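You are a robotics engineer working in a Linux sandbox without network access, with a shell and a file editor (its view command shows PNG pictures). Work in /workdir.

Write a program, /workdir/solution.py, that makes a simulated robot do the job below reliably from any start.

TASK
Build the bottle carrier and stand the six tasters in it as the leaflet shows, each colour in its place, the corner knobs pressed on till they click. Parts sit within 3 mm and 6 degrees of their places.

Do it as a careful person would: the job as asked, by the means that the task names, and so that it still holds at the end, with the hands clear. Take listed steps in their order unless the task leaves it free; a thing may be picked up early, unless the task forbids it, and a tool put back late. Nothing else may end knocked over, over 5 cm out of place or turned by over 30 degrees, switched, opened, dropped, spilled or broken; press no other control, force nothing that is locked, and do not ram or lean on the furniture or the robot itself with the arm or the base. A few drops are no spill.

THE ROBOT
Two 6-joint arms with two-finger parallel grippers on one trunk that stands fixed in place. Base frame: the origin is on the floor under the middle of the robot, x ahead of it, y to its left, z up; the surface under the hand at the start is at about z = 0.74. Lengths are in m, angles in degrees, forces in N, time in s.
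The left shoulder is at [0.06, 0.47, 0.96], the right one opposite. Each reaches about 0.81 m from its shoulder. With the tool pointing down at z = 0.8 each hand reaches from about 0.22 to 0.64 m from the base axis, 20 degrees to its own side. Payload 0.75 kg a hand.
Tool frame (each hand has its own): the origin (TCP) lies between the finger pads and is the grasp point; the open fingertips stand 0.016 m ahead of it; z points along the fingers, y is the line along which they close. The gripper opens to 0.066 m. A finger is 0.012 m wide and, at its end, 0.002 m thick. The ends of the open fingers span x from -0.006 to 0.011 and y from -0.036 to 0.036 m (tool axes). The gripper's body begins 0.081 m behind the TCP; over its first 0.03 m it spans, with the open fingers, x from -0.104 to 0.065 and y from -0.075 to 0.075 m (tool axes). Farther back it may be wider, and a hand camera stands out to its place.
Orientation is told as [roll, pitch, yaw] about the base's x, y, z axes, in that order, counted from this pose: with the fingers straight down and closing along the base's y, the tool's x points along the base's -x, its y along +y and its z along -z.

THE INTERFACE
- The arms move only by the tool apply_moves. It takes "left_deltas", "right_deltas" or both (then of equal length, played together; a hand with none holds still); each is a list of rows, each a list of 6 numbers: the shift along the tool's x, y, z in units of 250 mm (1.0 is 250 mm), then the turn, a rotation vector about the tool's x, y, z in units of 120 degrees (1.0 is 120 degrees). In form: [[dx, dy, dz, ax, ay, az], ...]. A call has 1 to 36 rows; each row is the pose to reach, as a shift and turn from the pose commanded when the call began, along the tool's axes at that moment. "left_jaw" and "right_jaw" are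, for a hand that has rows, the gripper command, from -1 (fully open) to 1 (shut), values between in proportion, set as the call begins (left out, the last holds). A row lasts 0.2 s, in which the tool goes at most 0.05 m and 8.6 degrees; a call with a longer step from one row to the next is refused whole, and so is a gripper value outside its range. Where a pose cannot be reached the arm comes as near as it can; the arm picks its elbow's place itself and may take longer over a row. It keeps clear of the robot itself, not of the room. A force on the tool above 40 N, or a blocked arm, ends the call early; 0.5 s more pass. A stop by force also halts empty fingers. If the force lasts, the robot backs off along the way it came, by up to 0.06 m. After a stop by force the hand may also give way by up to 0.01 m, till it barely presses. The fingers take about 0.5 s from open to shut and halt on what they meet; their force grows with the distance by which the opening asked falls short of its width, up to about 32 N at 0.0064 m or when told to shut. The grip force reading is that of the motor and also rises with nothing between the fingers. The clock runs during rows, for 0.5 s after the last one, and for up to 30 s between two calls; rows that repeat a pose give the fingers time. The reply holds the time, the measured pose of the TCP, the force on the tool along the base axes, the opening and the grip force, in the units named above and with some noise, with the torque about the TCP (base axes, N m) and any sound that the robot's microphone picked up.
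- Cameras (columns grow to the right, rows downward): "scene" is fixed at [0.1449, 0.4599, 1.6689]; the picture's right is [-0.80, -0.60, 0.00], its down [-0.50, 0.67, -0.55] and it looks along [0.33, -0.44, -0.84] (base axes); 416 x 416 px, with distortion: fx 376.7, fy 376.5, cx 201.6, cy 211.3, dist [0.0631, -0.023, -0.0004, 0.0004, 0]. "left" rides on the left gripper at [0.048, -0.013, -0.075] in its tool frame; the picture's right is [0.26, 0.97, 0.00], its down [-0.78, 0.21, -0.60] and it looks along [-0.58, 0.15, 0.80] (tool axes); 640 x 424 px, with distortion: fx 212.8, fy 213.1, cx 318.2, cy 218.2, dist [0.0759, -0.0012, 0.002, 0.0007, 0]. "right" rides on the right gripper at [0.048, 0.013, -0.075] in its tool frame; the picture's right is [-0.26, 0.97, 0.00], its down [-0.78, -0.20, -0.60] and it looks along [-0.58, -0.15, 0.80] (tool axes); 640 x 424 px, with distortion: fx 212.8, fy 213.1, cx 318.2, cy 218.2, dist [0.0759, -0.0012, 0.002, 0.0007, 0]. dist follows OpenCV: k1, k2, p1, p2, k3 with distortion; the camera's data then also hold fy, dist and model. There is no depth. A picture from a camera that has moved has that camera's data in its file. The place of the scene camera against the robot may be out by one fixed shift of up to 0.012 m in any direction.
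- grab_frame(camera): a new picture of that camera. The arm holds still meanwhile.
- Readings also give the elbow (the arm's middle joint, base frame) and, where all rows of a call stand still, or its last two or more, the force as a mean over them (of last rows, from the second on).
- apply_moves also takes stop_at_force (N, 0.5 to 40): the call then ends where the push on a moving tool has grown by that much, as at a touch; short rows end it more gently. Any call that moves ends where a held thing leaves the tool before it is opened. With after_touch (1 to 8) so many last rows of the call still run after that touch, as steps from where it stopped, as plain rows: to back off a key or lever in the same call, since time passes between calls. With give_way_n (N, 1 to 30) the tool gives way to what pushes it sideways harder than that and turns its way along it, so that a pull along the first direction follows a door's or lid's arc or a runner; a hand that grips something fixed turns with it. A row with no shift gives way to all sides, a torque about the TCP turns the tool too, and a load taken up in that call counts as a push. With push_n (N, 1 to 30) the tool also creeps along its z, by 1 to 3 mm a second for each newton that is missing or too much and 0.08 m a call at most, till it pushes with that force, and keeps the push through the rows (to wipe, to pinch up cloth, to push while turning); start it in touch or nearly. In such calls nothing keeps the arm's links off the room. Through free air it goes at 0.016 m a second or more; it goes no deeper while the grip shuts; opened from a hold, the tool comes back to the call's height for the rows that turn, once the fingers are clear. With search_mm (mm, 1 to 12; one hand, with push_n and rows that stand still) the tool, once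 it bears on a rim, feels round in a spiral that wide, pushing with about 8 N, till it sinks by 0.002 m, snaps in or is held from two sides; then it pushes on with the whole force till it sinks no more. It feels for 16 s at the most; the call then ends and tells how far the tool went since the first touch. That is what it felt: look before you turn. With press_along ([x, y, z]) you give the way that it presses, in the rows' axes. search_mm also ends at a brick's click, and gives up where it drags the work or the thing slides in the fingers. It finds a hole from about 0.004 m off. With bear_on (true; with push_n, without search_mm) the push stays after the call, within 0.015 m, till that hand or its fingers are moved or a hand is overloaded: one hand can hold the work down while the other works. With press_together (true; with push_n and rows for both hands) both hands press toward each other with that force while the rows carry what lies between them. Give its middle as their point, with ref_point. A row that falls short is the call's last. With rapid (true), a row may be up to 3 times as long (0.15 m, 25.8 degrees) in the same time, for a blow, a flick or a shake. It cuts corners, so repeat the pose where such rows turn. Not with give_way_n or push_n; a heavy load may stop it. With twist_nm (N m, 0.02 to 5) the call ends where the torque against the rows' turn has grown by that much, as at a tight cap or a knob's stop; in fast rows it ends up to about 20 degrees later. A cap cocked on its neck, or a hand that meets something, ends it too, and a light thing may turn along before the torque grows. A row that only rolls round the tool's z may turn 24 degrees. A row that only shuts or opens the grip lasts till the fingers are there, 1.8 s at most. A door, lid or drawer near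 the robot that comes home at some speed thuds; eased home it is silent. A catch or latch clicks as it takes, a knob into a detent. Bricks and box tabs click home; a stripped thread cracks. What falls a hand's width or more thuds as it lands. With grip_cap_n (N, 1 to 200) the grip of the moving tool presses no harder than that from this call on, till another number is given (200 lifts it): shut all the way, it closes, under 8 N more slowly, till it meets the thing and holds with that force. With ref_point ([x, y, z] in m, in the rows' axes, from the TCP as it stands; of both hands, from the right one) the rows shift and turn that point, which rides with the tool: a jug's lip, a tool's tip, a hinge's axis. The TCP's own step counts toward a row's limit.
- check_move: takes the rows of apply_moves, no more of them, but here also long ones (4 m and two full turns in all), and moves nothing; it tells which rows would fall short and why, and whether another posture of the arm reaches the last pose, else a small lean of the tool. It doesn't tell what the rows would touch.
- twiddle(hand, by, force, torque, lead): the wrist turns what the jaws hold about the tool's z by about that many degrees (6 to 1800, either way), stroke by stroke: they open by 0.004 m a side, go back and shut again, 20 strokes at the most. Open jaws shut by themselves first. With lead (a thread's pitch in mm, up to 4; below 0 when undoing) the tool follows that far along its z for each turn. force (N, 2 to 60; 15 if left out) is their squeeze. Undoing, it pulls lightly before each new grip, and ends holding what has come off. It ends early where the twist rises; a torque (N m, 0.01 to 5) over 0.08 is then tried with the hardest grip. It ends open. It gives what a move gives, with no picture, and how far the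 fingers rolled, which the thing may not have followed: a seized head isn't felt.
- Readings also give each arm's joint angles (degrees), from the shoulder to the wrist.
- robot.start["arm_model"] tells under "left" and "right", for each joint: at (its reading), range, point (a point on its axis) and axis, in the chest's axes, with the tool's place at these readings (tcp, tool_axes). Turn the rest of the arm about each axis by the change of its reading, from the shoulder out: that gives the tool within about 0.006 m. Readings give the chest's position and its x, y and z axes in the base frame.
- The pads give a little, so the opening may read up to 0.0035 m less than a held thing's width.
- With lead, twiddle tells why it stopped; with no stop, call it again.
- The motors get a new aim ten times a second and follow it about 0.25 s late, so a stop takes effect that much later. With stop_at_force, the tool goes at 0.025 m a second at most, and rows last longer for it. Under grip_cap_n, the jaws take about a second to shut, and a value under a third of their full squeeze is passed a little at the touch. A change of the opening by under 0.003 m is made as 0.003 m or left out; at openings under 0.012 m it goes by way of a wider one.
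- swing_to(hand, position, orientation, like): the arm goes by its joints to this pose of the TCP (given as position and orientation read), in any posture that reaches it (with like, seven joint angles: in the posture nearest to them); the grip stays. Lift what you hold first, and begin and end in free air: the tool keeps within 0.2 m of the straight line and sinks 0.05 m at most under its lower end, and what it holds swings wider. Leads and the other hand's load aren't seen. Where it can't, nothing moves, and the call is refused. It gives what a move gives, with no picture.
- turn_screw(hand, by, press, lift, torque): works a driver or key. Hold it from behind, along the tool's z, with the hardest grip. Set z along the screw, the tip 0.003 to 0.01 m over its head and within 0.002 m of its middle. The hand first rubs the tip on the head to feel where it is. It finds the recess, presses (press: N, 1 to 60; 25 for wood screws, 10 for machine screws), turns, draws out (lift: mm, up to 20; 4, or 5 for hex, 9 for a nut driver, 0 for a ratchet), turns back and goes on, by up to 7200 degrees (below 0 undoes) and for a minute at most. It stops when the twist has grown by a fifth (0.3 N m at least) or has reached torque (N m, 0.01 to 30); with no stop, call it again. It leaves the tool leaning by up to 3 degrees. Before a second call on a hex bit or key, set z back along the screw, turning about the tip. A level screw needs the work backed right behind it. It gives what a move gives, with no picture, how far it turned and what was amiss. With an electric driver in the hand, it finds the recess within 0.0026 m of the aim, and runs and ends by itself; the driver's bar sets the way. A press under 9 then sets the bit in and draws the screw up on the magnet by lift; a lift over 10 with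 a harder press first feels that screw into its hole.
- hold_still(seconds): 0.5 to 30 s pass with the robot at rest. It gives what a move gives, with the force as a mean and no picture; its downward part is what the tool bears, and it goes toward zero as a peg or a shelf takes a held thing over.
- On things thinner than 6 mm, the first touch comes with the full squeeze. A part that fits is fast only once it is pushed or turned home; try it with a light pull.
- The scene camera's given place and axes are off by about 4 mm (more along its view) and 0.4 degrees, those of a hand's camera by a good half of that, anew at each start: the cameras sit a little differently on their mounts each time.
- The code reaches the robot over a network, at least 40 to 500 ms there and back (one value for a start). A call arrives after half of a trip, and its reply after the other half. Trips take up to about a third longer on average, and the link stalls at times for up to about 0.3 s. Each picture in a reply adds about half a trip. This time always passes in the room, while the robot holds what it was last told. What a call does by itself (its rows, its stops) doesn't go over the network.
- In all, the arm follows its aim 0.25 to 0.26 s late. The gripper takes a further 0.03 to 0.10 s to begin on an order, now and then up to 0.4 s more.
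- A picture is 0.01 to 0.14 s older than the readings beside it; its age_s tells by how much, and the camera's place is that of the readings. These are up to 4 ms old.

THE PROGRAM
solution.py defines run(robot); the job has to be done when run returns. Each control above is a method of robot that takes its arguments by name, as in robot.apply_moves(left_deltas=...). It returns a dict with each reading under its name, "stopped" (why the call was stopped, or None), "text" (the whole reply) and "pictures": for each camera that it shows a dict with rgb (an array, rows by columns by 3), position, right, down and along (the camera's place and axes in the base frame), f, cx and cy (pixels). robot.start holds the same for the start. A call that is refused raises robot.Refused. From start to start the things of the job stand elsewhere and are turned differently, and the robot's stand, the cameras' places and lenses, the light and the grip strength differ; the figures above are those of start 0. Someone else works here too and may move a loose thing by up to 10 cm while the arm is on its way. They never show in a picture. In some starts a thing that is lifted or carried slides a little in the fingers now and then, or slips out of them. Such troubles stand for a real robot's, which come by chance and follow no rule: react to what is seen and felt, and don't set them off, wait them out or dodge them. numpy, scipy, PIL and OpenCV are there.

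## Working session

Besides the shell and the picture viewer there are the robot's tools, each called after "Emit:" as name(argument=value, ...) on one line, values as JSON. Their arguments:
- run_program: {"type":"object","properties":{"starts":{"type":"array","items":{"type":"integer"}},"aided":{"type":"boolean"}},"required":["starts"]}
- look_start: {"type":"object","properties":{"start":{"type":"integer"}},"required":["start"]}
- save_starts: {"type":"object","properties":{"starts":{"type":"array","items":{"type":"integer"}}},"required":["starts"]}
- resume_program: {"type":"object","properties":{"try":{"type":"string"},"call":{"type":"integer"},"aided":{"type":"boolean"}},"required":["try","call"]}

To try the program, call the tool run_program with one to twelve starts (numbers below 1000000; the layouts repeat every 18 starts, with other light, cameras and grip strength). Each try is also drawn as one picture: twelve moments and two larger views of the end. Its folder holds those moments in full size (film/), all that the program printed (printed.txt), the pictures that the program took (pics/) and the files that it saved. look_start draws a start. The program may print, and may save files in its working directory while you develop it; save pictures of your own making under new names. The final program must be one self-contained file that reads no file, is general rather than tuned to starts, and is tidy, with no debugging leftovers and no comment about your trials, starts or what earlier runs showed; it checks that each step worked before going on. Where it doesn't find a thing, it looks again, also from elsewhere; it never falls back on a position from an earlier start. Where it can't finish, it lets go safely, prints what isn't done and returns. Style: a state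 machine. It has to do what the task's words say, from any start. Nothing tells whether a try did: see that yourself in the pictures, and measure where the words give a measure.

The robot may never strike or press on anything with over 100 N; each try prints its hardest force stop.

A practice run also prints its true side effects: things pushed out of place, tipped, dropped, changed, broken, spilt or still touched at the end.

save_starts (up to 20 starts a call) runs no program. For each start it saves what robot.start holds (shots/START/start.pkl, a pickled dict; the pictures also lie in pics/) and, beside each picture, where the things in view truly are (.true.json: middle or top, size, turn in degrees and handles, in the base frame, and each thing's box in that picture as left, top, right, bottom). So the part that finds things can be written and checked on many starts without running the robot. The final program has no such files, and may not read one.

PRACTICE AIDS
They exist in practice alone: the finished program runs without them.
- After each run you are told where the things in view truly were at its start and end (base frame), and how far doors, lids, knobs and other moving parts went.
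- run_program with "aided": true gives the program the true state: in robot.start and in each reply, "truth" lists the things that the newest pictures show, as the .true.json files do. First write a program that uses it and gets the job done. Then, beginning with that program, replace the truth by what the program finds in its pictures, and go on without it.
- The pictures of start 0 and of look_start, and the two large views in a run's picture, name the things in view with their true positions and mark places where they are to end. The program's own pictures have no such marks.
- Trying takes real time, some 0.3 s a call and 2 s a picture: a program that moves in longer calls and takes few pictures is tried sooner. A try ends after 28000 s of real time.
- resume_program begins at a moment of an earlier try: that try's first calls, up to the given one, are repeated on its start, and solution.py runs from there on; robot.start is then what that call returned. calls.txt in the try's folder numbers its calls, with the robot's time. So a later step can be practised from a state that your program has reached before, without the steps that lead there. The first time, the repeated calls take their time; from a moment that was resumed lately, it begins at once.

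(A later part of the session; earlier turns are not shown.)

```bash
cd /workdir/dev; wc -l src/*; cat src/70_planning.py
```

```text
   106 src/10_geometry.py
   229 src/20_shapes.py
   220 src/30_vision.py
   285 src/40_arm.py
    70 src/50_calibration.py
   280 src/60_finding.py
   368 src/70_planning.py
   655 src/80_job.py
  2213 total


# ---------------------------------------------------------------- what is where, and how to handle it

Grip = namedtuple("Grip", "hold width cost")
Hold = namedtuple("Hold", "cost tool")
Leg = namedtuple("Leg", "cost thing arm grip start end place")
Fitting = namedtuple("Fitting", "rim lift tolerance proud drop")
Place = namedtuple("Place", "step name x y z yaw")
DRAG_OPENING = 0.044
ELBOW_ROOM = Lathe([(100, -100, 0), (100, 100, 0)])
# What goes where on the base's floor (mm and degrees), by the steps of the leaflet.
PLACES = ([Place(2, "end board", x, 0, 30, 90) for x in (-80.7, 80.7)]
          + [Place(step, "slat", 0, y, z, 0) for step, z in ((3, 15), (4, 45)) for y in (54.2, -54.2)]
          + [Place(5, "long divider", 0, 0, 22, 0)]
          + [Place(6, "short divider", x, 0, 22, 90) for x in (-26.25, 26.25)]
          + [Place(7, "knob", x, y, 68.5, 0) for x in (-83.5, 83.5) for y in (57, -57)]
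          + [Place(step, f"{colour} bottle", side * x, side * 26.25, 48, 0) for step, side in ((8, 1), (9, -1))
             for x, colour in ((-52.5, "red"), (0, "yellow"), (52.5, "green"))])


def seat_of(place):
    return shift(place.x * MM, place.y * MM, FLOOR + place.z * MM) @ turn(Z, place.yaw * DEG)


class Thing:
    """Something on the table; seat is its pose on its bearer, the rack or the base, if it has one.

    A board's slot is the seat that it first had in the rack.
    """

    def __init__(self, name, pose, bearer=None):
        self.name, self.shape = name, SHAPES[name]
        self.bearer, self.seat, self.slot, self.place, self.placings = bearer, pose, pose, None, 0

    @property
    def pose(self):
        return self.bearer.pose @ self.seat if self.bearer else self.seat

    def put(self, pose, bearer=None, place=None):
        self.bearer, self.seat, self.place = bearer, inverse(bearer.pose) @ pose if bearer else pose, place


def fitting_of(shape):
    """At what height a thing meets its place, from how far above that it is aimed and how well,
    how far it stays above its seat unless it is pressed, and from how far above its seat it may be let go."""
    if shape is KNOB:
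        return Fitting(POST_TOP + PEG.half[Z], 6 * MM, spread((0.5, 0.5, 99), (2, 2, 99)), 2 * MM, 4.5 * MM)
    if shape is BOTTLE:
        return Fitting(POST_TOP, 15 * MM, spread((0.7, 0.7, 99), (1.5, 1.5, 99)), 0, 5.5 * MM)
    return Fitting(POST_TOP, 14 * MM, spread((0.45, 0.5, 99), (1.5, 1, 0.5 * MM / shape.half[X] / DEG)), 0, 2.5 * MM)


def grip_at(x, z, tilt, width, cost):
    """The pads at this point of a thing, closing along its y; x, z and width in mm, tilt in degrees."""
    return Grip(shift(x * MM, 0, z * MM) @ turn(Y, tilt * DEG) @ DOWN @ inverse(PAD), width * MM, cost)


def grips_of(shape):
    if shape is KNOB:
        return ([grip_at(0, 1.5, tilt, 28, 0) for tilt in range(-120, 121, 8)]
                + [grip_at(0, -2.5, tilt, 28, 0) for tilt in (*range(124, 148, 4), *range(-124, -148, -4))])
    if shape is BOTTLE:
        return ([grip_at(0, 41.5, tilt, 26.6, 0) for tilt in range(-56, 57, 8)]
                + [grip_at(0, 4, side * tilt, 44, 0) for tilt in range(48, 130, 9) for side in (-1, 1)])
    # Long boards are held off their middle, so that the camera sees one end, clear of any slot and above the rack's blocks.
    nearest, depth = {SLAT: (22, 13.5), LONG_DIVIDER: (37, 13.5)}.get(shape, (1, 13.5))
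    return [grip_at(-nearest - more, shape.half[Z] / MM - depth, tilt, 2 * shape.half[Y] / MM,
                    (tilt / 12) ** 2 + (more / 20) ** 2) for more in (0, 10, 18) for tilt in (0, -6, 6, -12, 12, -20, 20)]


def levelled(pose):
    """A round thing's pose, turned about its axis so that its y is level."""
    axis = pose[:3, 2]
    return frame(position=pose[:3, 3]) @ turn(Z, np.arctan2(axis[Y], axis[X])) @ turn(Y, np.arccos(min(axis[Z], 1)))


def stances(shape, pose, leaning):
    """Poses in which the thing may be taken to be when it is gripped, and what each costs.

    With leaning, a board may be pushed over a little in the rack, and a knob may be let go aslant to drop flat.
    """
    if shape in BOARDS:
        leans = span(12 * DEG * leaning, 2 * DEG)
        poses = pose @ shift(z=-shape.half[Z]) @ turn(X, leans) @ shift(z=shape.half[Z])
        return np.vstack([poses, poses @ turn(Z, np.pi)]), np.tile((leans / (3 * DEG)) ** 2, 2)
    if upright(pose) or upright(pose @ DOWN):
        leans = np.repeat(span(30 * DEG * leaning, 30 * DEG), 24)
        yaws = np.arange(len(leans)) * 15 * DEG
        rise = shape.half[X] * np.abs(np.sin(leans)) + shape.half[Z] * (np.cos(leans) - 1)
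        turned = turn(Z, yaws) @ turn(Y, leans + np.pi * (pose[Z, Z] < 0))
        return frame(position=pose[:3, 3]) @ shift(z=rise) @ turned, 3.0 * (leans != 0)
    angles = span(20 * DEG, 10 * DEG)
    return levelled(pose) @ turn(Z, np.r_[angles, angles + np.pi]), np.tile((angles / (10 * DEG)) ** 2, 2)


def opening_for(grip):
    return grip.width + 13 * MM


class Scene:
    """The things on the table, and the room they leave to the hands."""

    def __init__(self):
        self.base, self.rack, self.tray = self.things = [Thing(name, None) for name in ("base", "rack", "tray")]
        self.things += [Thing(name, seat, self.rack) for name, seat in RACKED]
        self.outline, self.failed = None, []

    def others(self, *but):
        return [(thing.shape, thing.pose) for thing in self.things if thing not in but]

    def set_free(self, thing, pose):
        """The thing stands by itself near the pose, at the height at which it touches what is under it."""
        height = hover(thing.shape, pose, [(slab.shape, slab.pose) for slab in self.things[:3]])
        thing.put(shift(z=-height) @ pose if abs(height) < 8 * MM else pose)

    def load_of(self, bearer):
        return [thing for thing in self.things if thing.bearer is bearer]

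    def laden(self, bearer, but=None):
        """The bearer with what is on it, as one shape."""
        load = [(thing.shape, thing.seat) for thing in self.load_of(bearer) if thing is not but]
        return Group([(bearer.shape, np.eye(4)), *load])

    @property
    def loose(self):
        """The parts that are not in their places."""
        return [thing for thing in self.things[3:] if not thing.place]

    @property
    def vacant(self):
        return [place for place in PLACES if all(thing.place != place for thing in self.things)]

    def lacking(self, shape):
        """How many parts of this shape aren't known to be anywhere."""
        return sum(SHAPES[place.name] is shape for place in PLACES) - sum(thing.shape is shape for thing in self.things)

    @staticmethod
    def clearance(points, solids, most=0.03):
        flat = points.reshape(-1, 3)
        nearest = np.full(len(flat), most)
        low = np.flatnonzero(flat[:, Z] < OVERHEAD)
        for shape, pose in solids:
            near = low[np.linalg.norm(flat[low] - pose[:3, 3], axis=1) < shape.radius + most]
            nearest[near] = np.minimum(nearest[near], shape.clearance(carry(inverse(pose), flat[near])))
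        return nearest.reshape(points.shape[:-1])

    def room(self, points, solids, farthest):
        """How far the points keep from the solids, the table, the robot, the leaflet and the things beyond the rack."""
        height = points[..., Z] - TABLE
        leaflet = max(0.63, farthest + 0.015) + 0.55 * height - points[..., X]
        aside = self.rack.pose[:3, X] * np.sign(self.rack.pose[Y, X])
        beyond = np.maximum(height - 0.12, RACK.half[X] + 0.015 - (points - self.rack.pose[:3, 3]) @ aside)
        robot = points[..., X] - 0.17 + np.maximum(height - 0.27, 0)
        return np.minimum.reduce([self.clearance(points, solids), height, robot, leaflet, beyond]).min(-1)

    def holds(self, arm, thing, pose, grips, place, leaning):
        """For each grip, the best way to have the thing in it at the pose, with a straight way up out of its place.

        At a spot where the thing is yet to be set down, that has to hold even if it lands a little off.
        """
        fitting = fitting_of(thing.shape)
        straight = fitting.rim + fitting.lift + thing.shape.half[Z] + TABLE - pose[Z, 3] if place else 0.015
        margin = 4 * MM * (not place and distance(pose, thing.pose) > 0)
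        astray = 2 * margin * unit(pose[:3, 3] - arm.shoulder)
        poses, costs = stances(thing.shape, pose, leaning)
        solids, farthest = self.others(thing), carry(pose, thing.shape.skin)[:, X].max()
        holds = []
        for grip in grips:
            tools = poses @ grip.hold
            leeway = np.minimum(arm.leeway(tools), arm.leeway(shift(*astray + straight * UP) @ tools))
            able = np.flatnonzero((leeway > 0) & (tools[:, Z, Z] < -np.cos((42 if place else 93) * DEG)))
            if not len(able):
                holds.append(Hold(np.inf, None))
                continue
            hand = hand_points(opening_for(grip))
            lifted = arm.raised(tools[able], np.array([[0], [0.008], [0.022], [0.04], [0.07]]))
            room = self.room(carry(lifted, hand), solids, farthest)
            room[0] = np.minimum(room[0], self.clearance(carry(lifted[0], hand), [(thing.shape, pose)]).min(-1))
            tilt, tight = np.arccos(np.minimum(-tools[able, 2, 2], 1)), room[1:].min(0)
            cost = (costs[able] + (tilt / ((22 if place else 35) * DEG)) ** 2
                    + 3 * np.maximum(1 - leeway[able] / (10 * DEG), 0) ** 2
                    + 4 * np.maximum(1 - tight / (9 * MM), 0) ** 2)
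            for tool in self.failed:
                cost += 6 * (np.abs(gap(tool, tools[able]) / spread(15, 20)).max(1) < 1)
            cost[(room[0] < 0.5 * MM) | (tight < 1.5 * MM + margin)] = np.inf
            holds.append(Hold(cost.min(), tools[able[cost.argmin()]]))
        return holds

    def lookout(self, arm, pose, hands):
        """A tool pose from which the arm sees a thing's side, clear of the other hand, given as solids; or None."""
        yaws, leans, aways = (grid.ravel() for grid in np.meshgrid(
            np.arange(0, 360, 10) * DEG, np.arange(36, 70, 6) * DEG, np.arange(0.13, 0.24, 0.02)))
        poses = shift(*pose[:2, 3], TABLE + POST_TOP) @ turn(Z, yaws) @ turn(Y, -leans) @ DOWN @ shift(z=-aways)
        leeway = arm.leeway(poses)
        cost = ((2.2 * np.cos(yaws - heading(pose))) ** 2 + ((leans - 48 * DEG) / (15 * DEG)) ** 2
                + (aways - 0.13) / 0.03 + np.maximum(1 - leeway / (15 * DEG), 0) ** 2)
        hand = hand_points(OPEN)
        for index in np.argsort(cost):
            points = carry(poses[index], hand)
            if leeway[index] > 3 * DEG and points[:, Z].min() > OVERHEAD - 0.01 and self.room(points, [], 0) > 0.01:
                swept = carry(arm.tool(arm.way_to(poses[index])), hand)
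                if min(shape.clearance(carry(inverse(tool), swept)).min() for shape, tool in hands) > 0.035:
                    return poses[index]
        return None

    def floor(self, point, margin=0.03):
        """The height of what a thing would stand on there, or None where that isn't level all round."""
        within = (TRAY.half - np.abs(carry(inverse(self.tray.pose), point[None])[0]))[:2].min()
        if within > margin:
            return TABLE + TRAY.half[Z]
        return TABLE if within < -margin and inside(self.outline, point) > margin + 0.01 else None

    def rests(self, thing, near=None, keep_off=()):
        """Poses, well apart and near a point, in which the thing can be set down with room about it.

        A lying bottle may have to be laid down elsewhere before it can be stood up,
        and a knob that lies upside down has to be stood on its rim on the way.
        """
        shape, solids = thing.shape, self.others(thing, self.tray) + list(keep_off)
        near = near or ((0.45, 0.2) if shape in BOARDS else (0.35, -0.05))
        grid = table_grid(0.015, 0.025, 0.3).reshape(-1, 3)
        room = np.minimum(self.clearance(grid, solids, 0.08), 0.65 - grid[:, X])
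        merit = np.where(room > 0.035, room - 0.15 * np.linalg.norm(grid[:, :2] - near, axis=1), -np.inf)
        spots = []
        for point in grid[np.argsort(-merit)[:np.isfinite(merit).sum()]]:
            if all(np.linalg.norm(point - spot) > 0.05 for spot in spots) and self.floor(point):
                spots.append(point)
        spots = [shift(x, y, self.floor(np.array([x, y, z]))) for x, y, z in spots[:16]]
        if shape in BOARDS:
            poses, turned = [], product(spots[:8], turn(Z, np.arange(6) * 30 * DEG) @ shift(z=shape.half[Z]))
        else:
            poses = [spot @ shift(z=shape.half[Z]) for spot in spots]
            lying = turn(Z, np.arange(8) * 45 * DEG) @ shift(z=shape.half[X]) @ turn(Y, np.pi / 2)
            turned = product(spots[:8], lying) if thing.pose[Z, Z] < 0.5 else ()
            poses += [pose @ DOWN for pose in poses[:5] if thing.pose[Z, Z] < -0.5]
        for spot, stance in turned:
            points = carry(spot @ stance, shape.skin)
            feet = points[points[:, Z] < spot[Z, 3] + 0.8 * MM]
            if (self.clearance(points, solids).min() > 0.015 and points[:, X].max() < 0.63
                    and all(self.floor(foot, 0.012) == spot[Z, 3] for foot in feet)
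                    and self.clearance(points + MM * UP, [(TRAY, self.tray.pose)]).min() > 0):
                poses.append(spot @ stance)
        return poses

    def stand(self, arm, board, grip):
        """The tool's pose at which the board, in this grip, stands on the table or else in its slot; or None."""
        holds = [self.holds(arm, board, pose, [grip], None, False)[0] for pose in self.rests(board)]
        holds = [hold for hold in holds if hold.cost < 3]
        holds = holds or self.holds(arm, board, self.rack.pose @ board.slot, [grip], None, True)
        best = min(holds, key=lambda hold: hold.cost)
        return best.tool if np.isfinite(best.cost) else None

    def route(self, arms, thing, goals, rests=(), held=None):
        """The first leg of the cheapest way to one of the goals, through rests if need be; None if there is none.

        Each goal is a pose with the place that it fills, if any; held is the grip in which the first arm has the thing.
        """
        grips = [held] * bool(held) + grips_of(thing.shape)
        stops = [(pose, None) for pose in (thing.pose, *rests)] + goals

        def holds_at(pose, place, leaning):
            return [self.holds(arm, thing, pose, grips, place, leaning) for arm in arms]

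        taking = [holds_at(thing.pose, None, thing.bearer is self.rack)] + [holds_at(*stop, False) for stop in stops[1:]]
        if held:
            taking[0] = [[Hold(np.inf, None)] * len(grips) for _ in arms]
            taking[0][0][0] = Hold(0, arms[0].tool())
        leaving = [holds_at(pose, place, True) if thing.shape is KNOB and upright(pose) and not place else holds
                   for (pose, place), holds in zip(stops, taking)]
        first, last = (np.array([[[hold.cost for hold in row] for row in rows] for rows in holds])
                       for holds in (taking, leaving))
        legs = first[:, None] + last[None] + [grip.cost for grip in grips] + 2.5
        if thing.shape is BOTTLE:
            lying = np.array([not upright(pose) for pose, _ in stops])
            by_cap = np.array([grip.width < 0.03 for grip in grips])
            legs += 8 * (lying[:, None] | lying)[:, :, None, None] * by_cap
        to_go = np.where(np.arange(len(stops)) > len(rests), 0, np.inf)
        for _ in range(3):
            to_go = np.minimum(to_go, (legs.min((2, 3)) + to_go).min(1))
        totals = legs[0, 1:] + to_go[1:, None, None]
        if np.isinf(totals.min(initial=np.inf)):
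            return None
        end, arm, grip = np.unravel_index(totals.argmin(), totals.shape)
        start, finish = (holds[arm][grip].tool @ inverse(grips[grip].hold) for holds in (taking[0], leaving[end + 1]))
        return Leg(totals.min(), thing, arms[arm], grips[grip], start, finish, stops[end + 1][1])

    def way_aside(self, arms, things, keep_off):
        """A leg that takes the first of the things that can be moved away from the given solids."""
        for thing in things:
            leg = self.route(arms, thing, [(pose, None) for pose in self.rests(thing, (0.45, -0.4), keep_off)])
            if leg:
                return leg
        return None

    def goals_for(self, thing):
        """Where the thing may go in the leaflet's present step."""
        goals = [(self.base.pose @ seat_of(place), place) for place in self.vacant
                 if place.step == self.vacant[0].step and place.name == thing.name]
        return [(pose, place) for pose, place in goals
                if all(other is thing or distance(other.pose, pose) > 0.02 for other in self.loose)]

    def next_leg(self, arms):
        """The easiest move toward a place of the leaflet's present step, or one that makes room for such a move."""
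        wanted = [thing for thing in self.loose if self.goals_for(thing)]
        wanted = [thing for thing in wanted if thing.bearer is self.base] or wanted
        if not wanted:
            raise Trouble(f"no {self.vacant[0].name} shows")
        for staged, most in ((False, np.inf if wanted[0].shape in BOARDS else 6), (True, np.inf)):
            legs = [self.route(arms, thing, self.goals_for(thing), self.rests(thing) if staged else ())
                    for thing in wanted]
            legs = [leg for leg in legs if leg and leg.cost < most]
            if legs:
                return min(legs, key=lambda leg: leg.cost)
        for thing in wanted:
            near = [other for other in self.loose
                    if other is not thing and other.shape not in BOARDS and distance(other.pose, thing.pose) < 0.13]
            leg = self.way_aside(arms, sorted(near, key=lambda other: distance(other.pose, thing.pose)),
                                 [(ELBOW_ROOM, frame(position=other.pose[:3, 3])) for other in wanted])
            if leg:
                return leg
        raise Trouble(f"there is no way to bring a {self.vacant[0].name} to its place")

    def base_path(self, left, right):
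        """Poses along which to draw the base to where both arms can work on it, and the things in its way."""
        here = np.array([*self.base.pose[:2, 3], heading(self.base.pose)])
        goals = np.array([here, *product(np.arange(0.3, 0.56, 0.01), np.arange(-0.1, 0.3, 0.01),
                                         here[2] + span(90 * DEG, 7.5 * DEG))])
        poses = on_table(*goals.T)[:, None]
        hands = poses @ shift(*np.array([(-80.7, 0), (80.7, 0), (0, -54.2), (0, 54.2)]).T * MM, 0.136) @ DOWN
        posts = (poses @ POSTS)[..., :3, 3]
        way = np.linalg.norm((goals - here) * [1, 1, 0.15], axis=1)
        cost = (np.maximum(np.linalg.norm(left.stretch(hands), axis=-1).max(1) - REACH + 0.012, 0) / 0.003
                + np.maximum(np.linalg.norm(posts - right.shoulder, axis=-1).max(1) - 0.6, 0) / 0.025
                + np.maximum(0.022 - inside(self.outline, posts).min(1), 0) / 0.001 + way / 0.15 + 1.5 * (way > 0))
        rim = BASE.skin[BASE.skin[:, Z] < 0.1 * MM][::2] + 5 * MM * UP
        slabs = [(RACK, self.rack.pose), (TRAY, self.tray.pose)]
        loose = [thing for thing in self.loose if not thing.bearer]
        least = min(0.004, self.clearance(carry(self.base.pose, rim), slabs).min() - MM)
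        best = np.inf, self.base.pose[None], []
        for index in np.argsort(cost):
            if cost[index] > best[0]:
                break
            path = on_table(*np.linspace(here, goals[index], 13).T)
            points = carry(path, rim)
            fixed = self.clearance(points, slabs).min(-1)
            total = cost[index] + max(0.012 - fixed[-1], 0) / 0.002
            if fixed.min() > least and total < best[0]:
                rooms = [self.clearance(points + 0.01 * UP, [(thing.shape, thing.pose)]).min(-1) for thing in loose]
                blocking = [thing for thing, room in zip(loose, rooms) if room[-1] < 0.028 or room.min() < 0.004]
                if total + 4 * len(blocking) < best[0]:
                    best = total + 4 * len(blocking), path if index else path[:1], blocking
        return best[1:]

    def drag_hold(self, arms, path):
        """The arm, and its tool's pose on the base, that are best for drawing the base along the path by a post."""
        grips = np.array([post @ turn(Z, quarter * np.pi / 2) @ grip_at(0, 58, tilt, 20, 0).hold
                          for post, quarter, tilt in product(POSTS, range(4), range(-40, 41, 10))])
        tools = path[:, None] @ grips
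        tools = np.vstack([tools, shift(z=0.035) @ tools[[0, -1]]])
        room = self.room(carry(tools, hand_points(DRAG_OPENING)), self.others(self.base), 0.6).min(0)
        cost = (np.arccos(np.minimum(-grips[:, 2, 2], 1)) / (25 * DEG)) ** 2 + np.where(room < 4 * MM, np.inf, 0)
        leeway = np.array([arm.leeway(tools).min(0) for arm in arms])
        cost = np.where(leeway > 0, cost + np.maximum(1 - leeway / (12 * DEG), 0) ** 2, np.inf)
        if np.isinf(cost.min()):
            raise Trouble("no hand can take the base by a post")
        arm, grip = np.unravel_index(cost.argmin(), cost.shape)
        return arms[arm], grips[grip]
```

```bash
cd /workdir/dev; cat src/80_job.py
```

```text
# ---------------------------------------------------------------- the job

# Points of the table to look at, as (x, y, yaw of the hand in degrees).
SURVEY = {"left": [(0.35, 0.33, 0), (0.56, 0.33, 0), (0.48, 0.36, -90), (0.50, 0.14, -90), (0.55, 0.10, -10),
                   (0.34, 0.10, -10)],
          "right": [(0.31, -0.32, 0), (0.47, -0.32, 0), (0.62, -0.32, 0), (0.56, -0.37, 90), (0.38, -0.37, 70),
                    (0.47, -0.20, 90), (0.56, -0.06, 100), (0.61, -0.14, 10), (0.46, -0.10, 10), (0.31, -0.10, 10),
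                    (0.40, -0.12, -80)]}
# Views of the base that exercise the wrist, as (distance, yaw from outward, lean, sway), the last three in degrees.
GAUGING = [(0.20, 0, 0, 0), (0.16, 75, 0, 15), (0.17, 145, 10, 0), (0.14, 20, 30, -15), (0.16, -75, 0, -15),
           (0.14, -130, 10, 10)]
# Views that show the base even if it has been moved.
SEEKING = [(0.20, 60, 0, 0), (0.20, 0, 10, 0)]
# Slanting views, which show how high a part sits.
CHECKING = [(0.13, 30, 25, -25), (0.13, -30, 25, 25)]
MOST_TROUBLES, MOST_LEGS = 14, 70


class Job:
    """The state machine: each state is a method that returns the next one."""

    def __init__(self, robot):
        self.left, self.right = self.arms = [Arm(robot, "left"), Arm(robot, "right")]
        self.calibration, self.scene = Calibration(self.arms), Scene()
        self.views, self.base_placed, self.unclicked = {}, False, 0
        self.surveys = self.vain_surveys = self.drags = self.legs = self.troubles = self.attempts = 0
        self.leg = self.goal = self.offset = self.in_hand = self.watcher = None
        # The state that a thing which has been let go in its place still has to pass.
        self.pending = None

    def step(self, state):
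        """Runs one state and returns the next."""
        try:
            return state()
        except Exception as trouble:
            print(f"{state.__name__}: {trouble}")
            self.troubles += 1
            if state == self.finish:
                return None
            return self.recover if self.troubles < MOST_TROUBLES + 3 else self.finish

    @property
    def giving_up(self):
        return self.troubles >= MOST_TROUBLES or self.legs > MOST_LEGS

    # ---- looking

    def park(self, arm):
        if distance(arm.tool(), arm.parking) > 0.02:
            arm.travel(arm.parking)

    def other(self, arm):
        return self.left if arm is self.right else self.right

    def use(self, arm):
        """Takes the other arm out of the way."""
        self.watcher = None
        self.park(self.other(arm))
        return arm

    def pictures(self, arm, poses):
        shots = []
        for pose in poses:
            if pose is not None:
                self.use(arm).travel(pose)
                shots.append(arm.picture())
        return shots

    def look_round(self, arm, point, views):
        outward = np.arctan2(*(point - arm.shoulder)[1::-1])
        return self.pictures(arm, [arm.viewpoint(point, away, outward + yaw * DEG, lean * DEG, sway * DEG)
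                                   for away, yaw, lean, sway in views])

    def gauge(self, arm, shots=()):
        """Calibrates the arm on the base, with some close views and the given pictures."""
        calibration, earlier = self.calibration, list(self.calibration.sightings)
        close = self.look_round(arm, calibration.base[:3, 3] + 0.03 * UP, GAUGING)
        for shot in close:
            found = fit_base_loosely(shot, [calibration.base])
            if found.score > 0.75 and found.count > 150 and upright(found.pose):
                calibration.see_base(shot, found)
                calibration.update()
        calibration.sightings = list(earlier)
        for shot in [*close, *shots]:
            found = fit(BASE, calibration.base, [shot], spread(4, 1), (5, 3, 2, 2))
            if found.score > 0.75 and found.count > 150:
                calibration.see_base(shot, found)
        calibration.update()
        self.scene.base.put(calibration.base)
        if len(calibration.sightings) < len(earlier) + 2:
            raise Trouble(f"the {arm.side} camera doesn't show the base clearly")
        return close

    def fit_carrier(self, shots, doubt=spread((8, 8, 0.7), (0.2, 0.2, 3)), finder=None):
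        """The base with what is in it, near where it should be unless another finder is given."""
        scene, base = self.scene, self.scene.base
        unsure = self.thing if self.holding or self.pending else None
        shape, others = scene.laden(base, unsure), scene.others(base, unsure, *scene.load_of(base))
        if unsure:
            others.append((unsure.shape, self.arm.tool() @ self.in_hand if self.holding else unsure.pose))
        return finder(shape, base.pose, shots, others) if finder else refit(shape, base.pose, shots, doubt, others, 0.65)

    def find_carrier(self, shots):
        """Corrects the base's pose by the pictures."""
        found = self.fit_carrier(shots)
        if found.score < (0.42 if distance(found.pose, self.scene.base.pose) < 2 * MM else 0.5):
            raise Trouble("the base isn't where it was")
        self.scene.base.put(found.pose)
        return found

    def seek_carrier(self, arm):
        """Finds the base from above, also where it has been moved; returns the last picture."""
        base = self.scene.base
        shots = self.look_round(arm, base.pose[:3, 3] + 0.04 * UP, SEEKING)
        near = self.fit_carrier(shots)
        elsewhere = self.fit_carrier(shots, finder=find_moved) if near.score < 0.62 else near
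        if elsewhere.score > max(near.score + 0.08, 0.5):
            base.put(elsewhere.pose)
            self.base_placed = bool(self.scene.load_of(base))
            shots = self.look_round(arm, base.pose[:3, 3] + 0.04 * UP, SEEKING)
        self.find_carrier(shots)
        return shots[-1]

    def align(self, shot):
        """Sets a picture's camera right by the base in it; tells whether that shows clearly."""
        found = self.fit_carrier([shot], spread(3, 0.7))
        if found.score > 0.5:
            shot.correction = self.scene.base.pose @ inverse(found.pose)
        return found.score > 0.5

    def find_again(self, thing, shots):
        """Corrects the pose of a thing that should be about where it was."""
        scene, doubt = self.scene, spread((6, 6, 2 if upright(thing.pose) else 6), (3, 3, 0.01))
        if thing.bearer is scene.rack:
            scene.rack.put(refit(scene.laden(scene.rack), scene.rack.pose, shots, spread((8, 8, 1), (0.3, 0.3, 2))).pose)
            doubt = spread((3, 0.7, 0.4), (2, 0.3, 0.7))
        elif thing.bearer is scene.base:
            self.find_carrier(shots)
            doubt = spread(0.6, (0.5, 0.5, 0.01))
        elif thing.shape in BOARDS:
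            doubt = spread((4, 4, 0.4), (0.5, 0.3, 3))
        found = refit(thing.shape, thing.pose, shots, doubt, scene.others(thing), 0.6)
        if found.score < 0.45 or found.count < 20:
            raise Trouble(f"the {thing.name} isn't where it was")
        thing.put(found.pose, thing.bearer)
        return found

    def find_slab(self, slab, shots, seek):
        """Finds the rack or the tray; once known, it counts as moved only where the pictures clearly say so."""
        if slab.pose is None:
            found = seek()
            if found.score < 0.55:
                raise Trouble(f"the {slab.name} doesn't show")
        else:
            shape = self.scene.laden(slab)
            found = fit(shape, slab.pose, clearest(shots, shape, slab.pose, 6), spread((3, 3, 1), 0.3))
            elsewhere = seek() if found.score < 0.55 else found
            if elsewhere.score > max(found.score + 0.2, 0.6) and distance(elsewhere.pose, slab.pose) < 0.13:
                found = elsewhere
        slab.put(found.pose)

    def find_in_hand(self, shots, margin):
        found = fit_held(self.thing.shape, self.in_hand, shots, self.scene.others(self.thing), margin)
        self.in_hand = found.pose
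        return found

    def observe(self, margin=0.12):
        """Looks at the held thing and at the base under it; tells whether the thing has moved in the fingers."""
        if not self.gripping:
            raise Trouble(f"the {self.thing.name} has left the fingers")
        shots, before = [self.arm.picture()], self.in_hand
        self.find_carrier(shots)
        if self.watcher:
            side = self.watcher.picture()
            side.screens = [(hand_bulk(self.leg.grip.width), self.arm.tool())]
            if self.align(side):
                shots, margin = shots + [side], 0.03
        self.find_in_hand(shots, margin)
        ends = np.array([[-1, 0, -1], [1, 0, -1]]) * self.thing.shape.half
        return np.linalg.norm(carry(self.in_hand, ends) - carry(before, ends), axis=1).max() > 2.5 * MM

    # ---- the thing being moved, and its place

    @property
    def thing(self):
        return self.leg.thing

    @property
    def arm(self):
        return self.leg.arm

    @property
    def holding(self):
        return self.in_hand is not None

    @property
    def gripping(self):
        """Whether the fingers stand as far apart as the thing is wide."""
        return max(self.leg.grip.width - 4 * MM, 1.5 * MM) < self.arm.opening < self.leg.grip.width + 2 * MM

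    @property
    def fitting(self):
        return fitting_of(self.thing.shape)

    @property
    def foot(self):
        """The middle of the held thing's underside, in the tool frame."""
        return self.in_hand @ shift(z=-self.thing.shape.half[Z])

    @property
    def seat(self):
        """The held thing's pose in its place."""
        return self.scene.base.pose @ self.goal

    @property
    def entry(self):
        """The held thing's pose as it meets the mouth of its place."""
        return self.seat @ shift(z=self.fitting.rim + self.thing.shape.half[Z] - self.goal[Z, 3]) @ self.offset

    @property
    def entered(self):
        """Whether both ends of the held thing are in the mouth of its place."""
        miss = gap(self.entry, self.arm.tool() @ self.in_hand)
        return np.hypot(*miss[:2]) < 8 * MM and abs(miss[5]) < 10 * DEG and self.height_over(self.entry).max() < -3 * MM

    @property
    def well_held(self):
        """Whether the thing can go to its place as it now sits in the fingers."""
        tools = np.array([self.inspection, self.entry @ inverse(self.in_hand), self.seat @ inverse(self.in_hand)])
        slid = gap(self.leg.grip.hold @ PAD, inverse(self.in_hand) @ PAD)
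        return self.arm.leeway(tools, POSSIBLE).min() > 3 * DEG and slid[Z] > -11 * MM and abs(slid[4]) < 18 * DEG

    @property
    def inspection(self):
        """A tool pose near the entry at which the held thing shows against the plain floor of the base."""
        aside = 0.022 if self.thing.shape in BOARDS else 0
        return self.arm.raised(self.entry @ shift(aside) @ inverse(self.in_hand), self.fitting.lift + 8 * MM)

    def height_over(self, pose):
        """How much higher than at the pose the two ends of the held thing's underside are."""
        half = self.thing.shape.half
        ends = np.array([[-half[X], 0, -half[Z]], [half[X], 0, -half[Z]]])
        return carry(inverse(pose) @ self.arm.tool() @ self.in_hand, ends)[:, Z] + half[Z]

    def follow_leg(self, leg):
        self.leg, self.legs = leg, self.legs + 1
        self.goal, self.offset = inverse(self.scene.base.pose) @ leg.end, np.eye(4)

    def plan_on(self, grip):
        """Finds a new way for the thing that is held in this grip; returns the state that begins it."""
        arm, thing, scene = self.arm, self.thing, self.scene
        thing.put(arm.tool() @ self.in_hand)
        rests, arms = scene.rests(thing), [arm, self.other(arm)]
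        goals = scene.goals_for(thing) if self.base_placed and not self.giving_up else []
        leg = (thing.shape in BOARDS and scene.route(arms, thing, goals, (), grip) or scene.route(arms, thing, goals, rests, grip)
               or scene.route(arms, thing, [(pose, None) for pose in rests], (), grip))
        if not leg:
            raise Trouble(f"there is no way on with the {thing.name}")
        self.follow_leg(leg)
        return self.bring if leg.place else self.set_down

    def try_again(self, complaint):
        """Counts a failed attempt, and shifts the next one a little in case the pictures mislead."""
        self.attempts += 1
        if self.attempts % 9 == 0:
            raise Trouble(complaint)
        self.offset = shift(*CHANCE.uniform(-1, 1, 2) * min(self.attempts - 1, 5) * 0.3 * MM)
        return self.inspect

    def grasp(self):
        """Shuts the fingers, and tells whether the thing is between them."""
        self.arm.jaws(0)
        return self.gripping

    def take_up(self, in_hand):
        """From now on the thing is held, at this pose in the tool frame."""
        self.in_hand, self.arm.load, self.arm.clicked = in_hand, [carry(in_hand, self.thing.shape.skin)], False
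        self.thing.put(self.thing.pose)

    def let_go(self):
        self.in_hand, self.arm.load = None, []
        self.arm.jaws(opening_for(self.leg.grip))

    def leave_in_place(self):
        """Lets go of the thing on its seat; returns the state that it has to pass next."""
        self.let_go()
        self.thing.put(self.seat, self.scene.base, self.leg.place)
        self.thing.placings += 1
        self.pending = self.press if self.thing.shape is KNOB else self.check
        return self.pending

    def withdraw(self, arm):
        """Lifts the empty hand clear of everything and opens it."""
        arm.follow(arm.way_up(arm.tool(), 0.012), learn=False)
        arm.jaws(OPEN)

    # ---- states: getting ready

    def start(self):
        for arm in self.arms:
            arm.swing(arm.solve(arm.parking))
        return self.survey

    def survey(self):
        """Takes pictures of the whole table, from other places each time."""
        for arm in self.arms:
            spots = SURVEY[arm.side] + CHANCE.uniform(-1, 1, (len(SURVEY[arm.side]), 3)) * (0.03, 0.03, 30) * bool(self.surveys)
            self.views[arm] = self.pictures(arm, [arm.viewpoint(np.array([x, y, TABLE]), 0.25, yaw * DEG)
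                                                  for x, y, yaw in spots])
        self.surveys += 1
        return self.take_stock if self.scene.load_of(self.scene.base) else self.calibrate

    def calibrate(self):
        """Finds the bare base, and lets both arms learn their errors on it."""
        calibration, shots = self.calibration, self.views[self.left]
        for arm in self.arms:
            if arm not in calibration.fingers:
                calibration.see_fingers(self.views[arm])
        base = find_base(shots)
        for guess in slab_guesses(shots, BASE, ("base",)):
            if base is None:
                base = find_base(self.look_round(self.left, guess[:3, 3], GAUGING[::3]))
        if base is None:
            raise Trouble("the base doesn't show")
        calibration.new_spot(base)
        for arm in self.arms:
< truncated lines 329-346 >
... in (right, right + left):
            scene.things += [Thing(colour_of(bottle.pose, shots), bottle.pose)
                             for bottle in find_bottles(shots, scene.others(), scene.lacking(BOTTLE))]
            scene.things += [Thing("knob", knob.pose)
                             for knob in find_knobs(shots, scene.others(), scene.outline, scene.lacking(KNOB))]
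        for thing in scene.loose:
            if not thing.bearer:
                scene.set_free(thing, thing.pose)
        complete = sorted(thing.name for thing in scene.loose) == sorted(place.name for place in scene.vacant)
        self.vain_surveys = 0 if complete else self.vain_surveys + 1
        return self.survey if 0 < self.vain_surveys < 3 else self.choose

    def place_base(self):
        """Draws the base by a post to where both arms can work on it; first takes things out of its way."""
        scene = self.scene
        path, blocking = scene.base_path(self.left, self.right)
        leg = scene.way_aside(self.arms, blocking, [(BASE, pose) for pose in path[::3]])
        if leg:
            self.follow_leg(leg)
            return self.pick
        if len(path) == 1 or self.drags > 3:
            if (scene.base.pose[:3, 3] - self.right.shoulder) @ scene.base.pose[:3, Y] < 0:
                scene.base.put(scene.base.pose @ turn(Z, np.pi))
            self.base_placed = True
            return self.choose
        arm, hold = scene.drag_hold(self.arms, path)
        self.use(arm).jaws(DRAG_OPENING)
        arm.travel(shift(z=0.035) @ scene.base.pose @ hold)
        self.find_carrier([arm.picture()])
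        arm.line(scene.base.pose @ hold, pace=0.01)
        if not 0.016 < arm.jaws(0) < 0.022:
            raise Trouble("the fingers missed the base's post")
        self.drags += 1
        arm.follow(arm.solve(path @ hold))
        self.calibration.new_spot(arm.tool() @ inverse(hold))
        arm.jaws(DRAG_OPENING)
        self.withdraw(arm)
        for arm in self.arms[::-1]:
            self.gauge(arm)
        return self.place_base

    # ---- states: moving one thing

    def choose(self):
        """Picks the next thing, where it goes and how it gets there."""
        if self.giving_up or not (self.pending or self.scene.vacant):
            return self.finish
        if self.pending:
            return self.pending
        if not self.base_placed:
            return self.place_base
        self.follow_leg(self.scene.next_leg(self.arms))
        self.attempts = 0
        return self.pick

    def pick(self):
        arm, thing, grip = self.use(self.arm), self.thing, self.leg.grip
        hold = inverse(thing.pose) @ self.leg.start @ grip.hold
        arm.jaws(opening_for(grip))
        arm.travel(arm.raised(thing.pose @ hold, 0.07))
        shots = [arm.picture()]
        self.find_again(thing, shots)
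        arm.line(arm.raised(thing.pose @ hold, 0.028))
        shots.append(arm.picture())
        self.find_again(thing, shots[1:])
        self.find_again(thing, shots)
        if thing.shape is BOTTLE and colour_of(thing.pose, shots) not in (thing.name, None):
            raise Trouble(f"this is no {thing.name}")
        if thing.shape is KNOB and right_side_up(thing.pose, shots) < -0.9:
            thing.put(thing.pose @ DOWN)
            return self.choose
        self.scene.failed.append(thing.pose @ hold)
        for higher in (0, 2.5 * MM) if thing.bearer is self.scene.rack else (0,):
            arm.settle(shift(z=higher) @ thing.pose @ hold, 1.2 * MM)
            if self.grasp():
                break
            arm.jaws(opening_for(grip))
        else:
            raise Trouble(f"the fingers missed the {thing.name}")
        self.scene.failed.pop()
        self.take_up(between_pads(inverse(arm.tool()) @ thing.pose @ hold @ inverse(grip.hold)))
        if self.leg.place and self.entered:
            return self.centre if thing.shape is BOTTLE else self.lower
        arm.line(arm.raised(arm.tool(), 0.02), pace=0.01)
        return self.bring if self.leg.place else self.set_down

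    def set_down(self):
        """Sets the thing down on a free spot."""
        arm, thing, end = self.use(self.arm), self.thing, self.leg.end
        arm.travel(arm.raised(end @ inverse(self.in_hand), 0.025))
        self.find_in_hand([arm.picture()], 0.03)
        arm.line(shift(z=-1.5 * MM) @ end @ inverse(self.in_hand), pace=0.005, learn=False)
        self.let_go()
        thing.put(end)
        self.withdraw(arm)
        shots = self.look_round(arm, end[:3, 3], CHECKING + GAUGING[3:4])
        if thing.shape is KNOB:
            thing.put(fit_knob(end, shots, self.scene.others(thing)).pose)
        self.find_again(thing, shots)
        self.scene.set_free(thing, thing.pose)
        return self.choose

    def bring(self):
        """Carries the thing to above its place; the other arm comes to watch a tall thing from the side."""
        self.use(self.arm).travel(self.inspection)
        if self.thing.shape is not KNOB:
            tools = [self.inspection, shift(z=0.04) @ self.inspection, self.seat @ inverse(self.in_hand)]
            hands = [(hand_bulk(self.leg.grip.width), tool) for tool in tools]
            lookout = self.scene.lookout(self.other(self.arm), self.seat, hands)
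            if lookout is not None:
                self.watcher = self.other(self.arm)
                self.watcher.travel(lookout)
        return self.inspect

    def inspect(self):
        """Lifts the thing out of its place, levelled lest it jam, and measures how it sits in the fingers."""
        arm = self.arm
        if self.entered and self.well_held:
            arm.line(self.entry @ shift(z=self.height_over(self.entry).max() + MM) @ inverse(self.in_hand), learn=False)
        rise = self.fitting.lift + 8 * MM - self.height_over(self.entry).mean()
        if rise > 6 * MM:
            arm.line(shift(z=rise) @ arm.tool(), learn=False)
        if self.well_held:
            if distance(arm.tool(), self.inspection) > 6 * MM:
                arm.line(self.inspection)
            self.observe(-1)
        if self.well_held:
            return self.insert if self.thing.shape is BOTTLE else self.aim
        return self.regrip if self.thing.shape in BOARDS else self.reroute

    def aim(self):
        """Poises the thing over the mouth of its place."""
        arm, fitting = self.arm, self.fitting
        for _ in range(4):
            arm.take_aim(self.entry @ inverse(self.in_hand), self.foot, fitting.tolerance, fitting.lift)
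            if self.observe():
                return self.try_again(f"the {self.thing.name} keeps moving in the fingers")
            if arm.poised(self.entry @ inverse(self.in_hand), self.foot, 1.7 * fitting.tolerance):
                break
        return self.dip

    def dip(self):
        """Sets the thing into the mouth of its place, and makes sure that no end sits up on the rim."""
        arm = self.arm
        arm.dip(self.height_over(self.entry).mean() + 10 * MM, self.foot)
        self.observe(0.06)
        if self.entered and self.thing.shape is KNOB:
            return self.lower
        if self.entered:
            arm.line(self.entry @ shift(z=-22 * MM) @ inverse(self.in_hand), pace=0.004, learn=False)
            self.observe()
            if self.height_over(self.entry).max() < -12 * MM:
                return self.lower
        return self.try_again(f"the {self.thing.name} doesn't enter its place")

    def lower(self):
        """Lets the thing down till it stands on its seat; takes it up a little and down again where it catches."""
        arm, fitting = self.arm, self.fitting
        for count in range(5):
            if count:
                height = self.height_over(self.seat).max() + 5 * MM
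                arm.line(shift(z=height) @ self.seat @ inverse(self.in_hand), learn=False)
                self.observe(0.2)
            for beyond in (1.5 * MM, 3.5 * MM):
                arm.line(shift(z=-beyond) @ self.seat @ inverse(self.in_hand), pace=0.004, learn=False)
                if self.height_over(self.seat).mean() < fitting.proud + 0.3 * MM:
                    break
            self.observe(0.2)
            heights = self.height_over(self.seat)
            if heights.mean() < fitting.drop and heights.max() < fitting.drop + 3 * MM:
                return self.leave_in_place()
        return self.try_again(f"the {self.thing.name} doesn't go down")

    def insert(self):
        """Lowers a bottle part of the way into its cell, in which it has play."""
        self.arm.sink(self.entry @ shift(z=-22 * MM) @ inverse(self.in_hand))
        if self.observe() or not self.entered or self.height_over(self.entry).max() > -15 * MM:
            return self.try_again(f"the {self.thing.name} doesn't enter its cell")
        self.watcher = None
        return self.centre

    def centre(self):
        """Lowers a bottle to just over the floor, and lets go once it hangs in the middle of its cell."""
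        for count in range(12):
            self.arm.sink(shift(z=3 * MM) @ self.seat @ inverse(self.in_hand))
            height = self.height_over(self.seat).mean()
            if count == 0 and self.observe(0.2) or height > 11 * MM:
                break
            aside = np.hypot(*gap(self.seat, self.arm.tool() @ self.foot)[:2])
            if aside < (0.9 + 0.1 * count) * MM and height < self.fitting.drop:
                return self.leave_in_place()
        return self.try_again(f"the {self.thing.name} doesn't go down")

    def press(self):
        """Presses the knob with the shut fingertips, harder and harder till it clicks."""
        arm, knob = self.use(self.arm), self.thing
        turned = (knob.pose @ self.leg.grip.hold)[:3, :3]
        tip = shift((4.75 - 3 * np.sign(turned[Z, X]) * (abs(turned[Z, X]) > 0.1)) * MM, 0, 15.5 * MM)

        def over_knob(height):
            return frame(turned, knob.pose[:3, 3] + (KNOB.half[Z] + MM + height) * UP) @ inverse(tip)

        for _ in range(3):
            if arm.clicked:
                break
            if distance(arm.tool(), over_knob(0)) > 0.04:
                arm.travel(over_knob(0.02))
            arm.line(shift(z=(over_knob(9 * MM) @ tip - arm.tool() @ tip)[Z, 3]) @ arm.tool(), pace=0.01, learn=False)
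            arm.jaws(0)
            found = self.fit_carrier([arm.picture()])
            if found.score > 0.5:
                self.scene.base.put(found.pose)
            arm.settle(over_knob(5 * MM), 1.5 * MM)
            arm.line(over_knob(-1.5 * MM), pace=0.004, learn=False)
            joints = arm.joints
            for force in range(10, 31, 4):
                arm.press(joints, -force * UP, tip)
                if arm.clicked or distance(arm.tool() @ tip, over_knob(0) @ tip) > 9 * MM:
                    break
            arm.press(joints, 0 * UP, tip)
        self.pending = self.check
        return self.check

    def check(self):
        """Looks whether the thing sits where it belongs; if not, it counts as loose again."""
        arm, thing, scene = self.use(self.arm), self.thing, self.scene
        self.withdraw(arm)
        shots = self.look_round(arm, thing.pose[:3, 3], CHECKING)
        self.find_carrier(shots)
        for shot in shots:
            self.align(shot)
        found = find_seated(thing.shape, thing.pose, shots, scene.others(thing))
        miss, self.pending = gap(thing.pose, found.pose), None
        if found.score < 0.38 and not arm.clicked:
            thing.put(thing.pose)
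            raise Trouble(f"the {thing.name} doesn't show in its place")
        off_centre = thing.shape is BOTTLE and np.hypot(*miss[:2]) > (1.6 + 0.3 * thing.placings) * MM
        if (off_centre or miss[Z] > 2.5 * MM or np.linalg.norm(miss[3:]) > 5 * DEG) and not arm.clicked:
            thing.put(found.pose, scene.base)
        elif thing.shape is KNOB and not arm.clicked:
            self.unclicked += 1
        return self.choose

    # ---- states: after trouble, and at the end

    def recover(self):
        """Gets the hands clear; goes on with a thing that is still held, or else looks at everything anew."""
        if self.holding and not self.grasp():
            self.let_go()
        if self.holding:
            return self.reroute
        for arm in self.arms:
            arm.jaws(min(arm.opening + 10 * MM, OPEN))
            self.withdraw(arm)
            arm.swing(arm.joints)
        if self.leg and self.thing in self.scene.loose and not self.thing.bearer and self.thing.shape not in BOARDS:
            self.scene.things.remove(self.thing)
        return self.finish if self.giving_up else self.survey

    def reroute(self):
        """Looks for the base again, and plans anew for the held thing as it now sits in the fingers."""
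        arm = self.use(self.arm)
        arm.follow(arm.way_up(arm.tool(), 0.012), learn=False)
        shot = arm.picture() if self.giving_up else self.seek_carrier(arm)
        if self.thing.shape in BOARDS:
            return self.regrip
        self.find_in_hand([shot], 0.03)
        return self.plan_on(Grip(inverse(self.in_hand), self.leg.grip.width, 0))

    def regrip(self):
        """Stands the held board down so that it comes level, and takes a new grip without leaving it."""
        arm, thing, grip = self.use(self.arm), self.thing, self.leg.grip
        tool = self.scene.stand(arm, thing, grip)
        if tool is None:
            return self.plan_on(Grip(inverse(self.in_hand), grip.width, 0))
        level = inverse(shift(*(inverse(self.in_hand) @ PAD - grip.hold @ PAD)[:3, 3]) @ grip.hold)
        standing = tool @ inverse(grip.hold) @ inverse(level)
        arm.load = [carry(self.in_hand, thing.shape.skin)]
        arm.travel(arm.raised(standing, TABLE + 0.035 - carry(standing, arm.load[0])[:, Z].min()))
        arm.line(shift(z=-2 * MM) @ standing, pace=0.004, learn=False)
        thing.put(shift(z=max(arm.tool()[Z, 3] - standing[Z, 3], 0)) @ standing @ level)
        arm.jaws(grip.width + 7 * MM)
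        arm.settle(thing.pose @ grip.hold, 1.5 * MM)
        if not self.grasp():
            raise Trouble(f"the fingers missed the {thing.name}")
        self.take_up(between_pads(inverse(arm.tool()) @ thing.pose))
        arm.line(arm.raised(arm.tool(), 0.02), pace=0.01)
        return self.plan_on(grip)

    def finish(self):
        """Tells what isn't done, lets go of anything that is still held and takes the hands clear."""
        for place in self.scene.vacant:
            print(f"not done: the {place.name} of step {place.step}")
        if self.pending:
            print(f"not done: making sure of the last {self.thing.name}")
        if self.unclicked:
            print(f"not done: {self.unclicked} of the knobs didn't click")
        if self.holding:
            self.arm.touch_down()
            self.let_go()
        for arm in self.arms:
            self.park(arm)
        return None


def run(robot):
    job = Job(robot)
    state = job.start
    while state:
        state = job.step(state)
```

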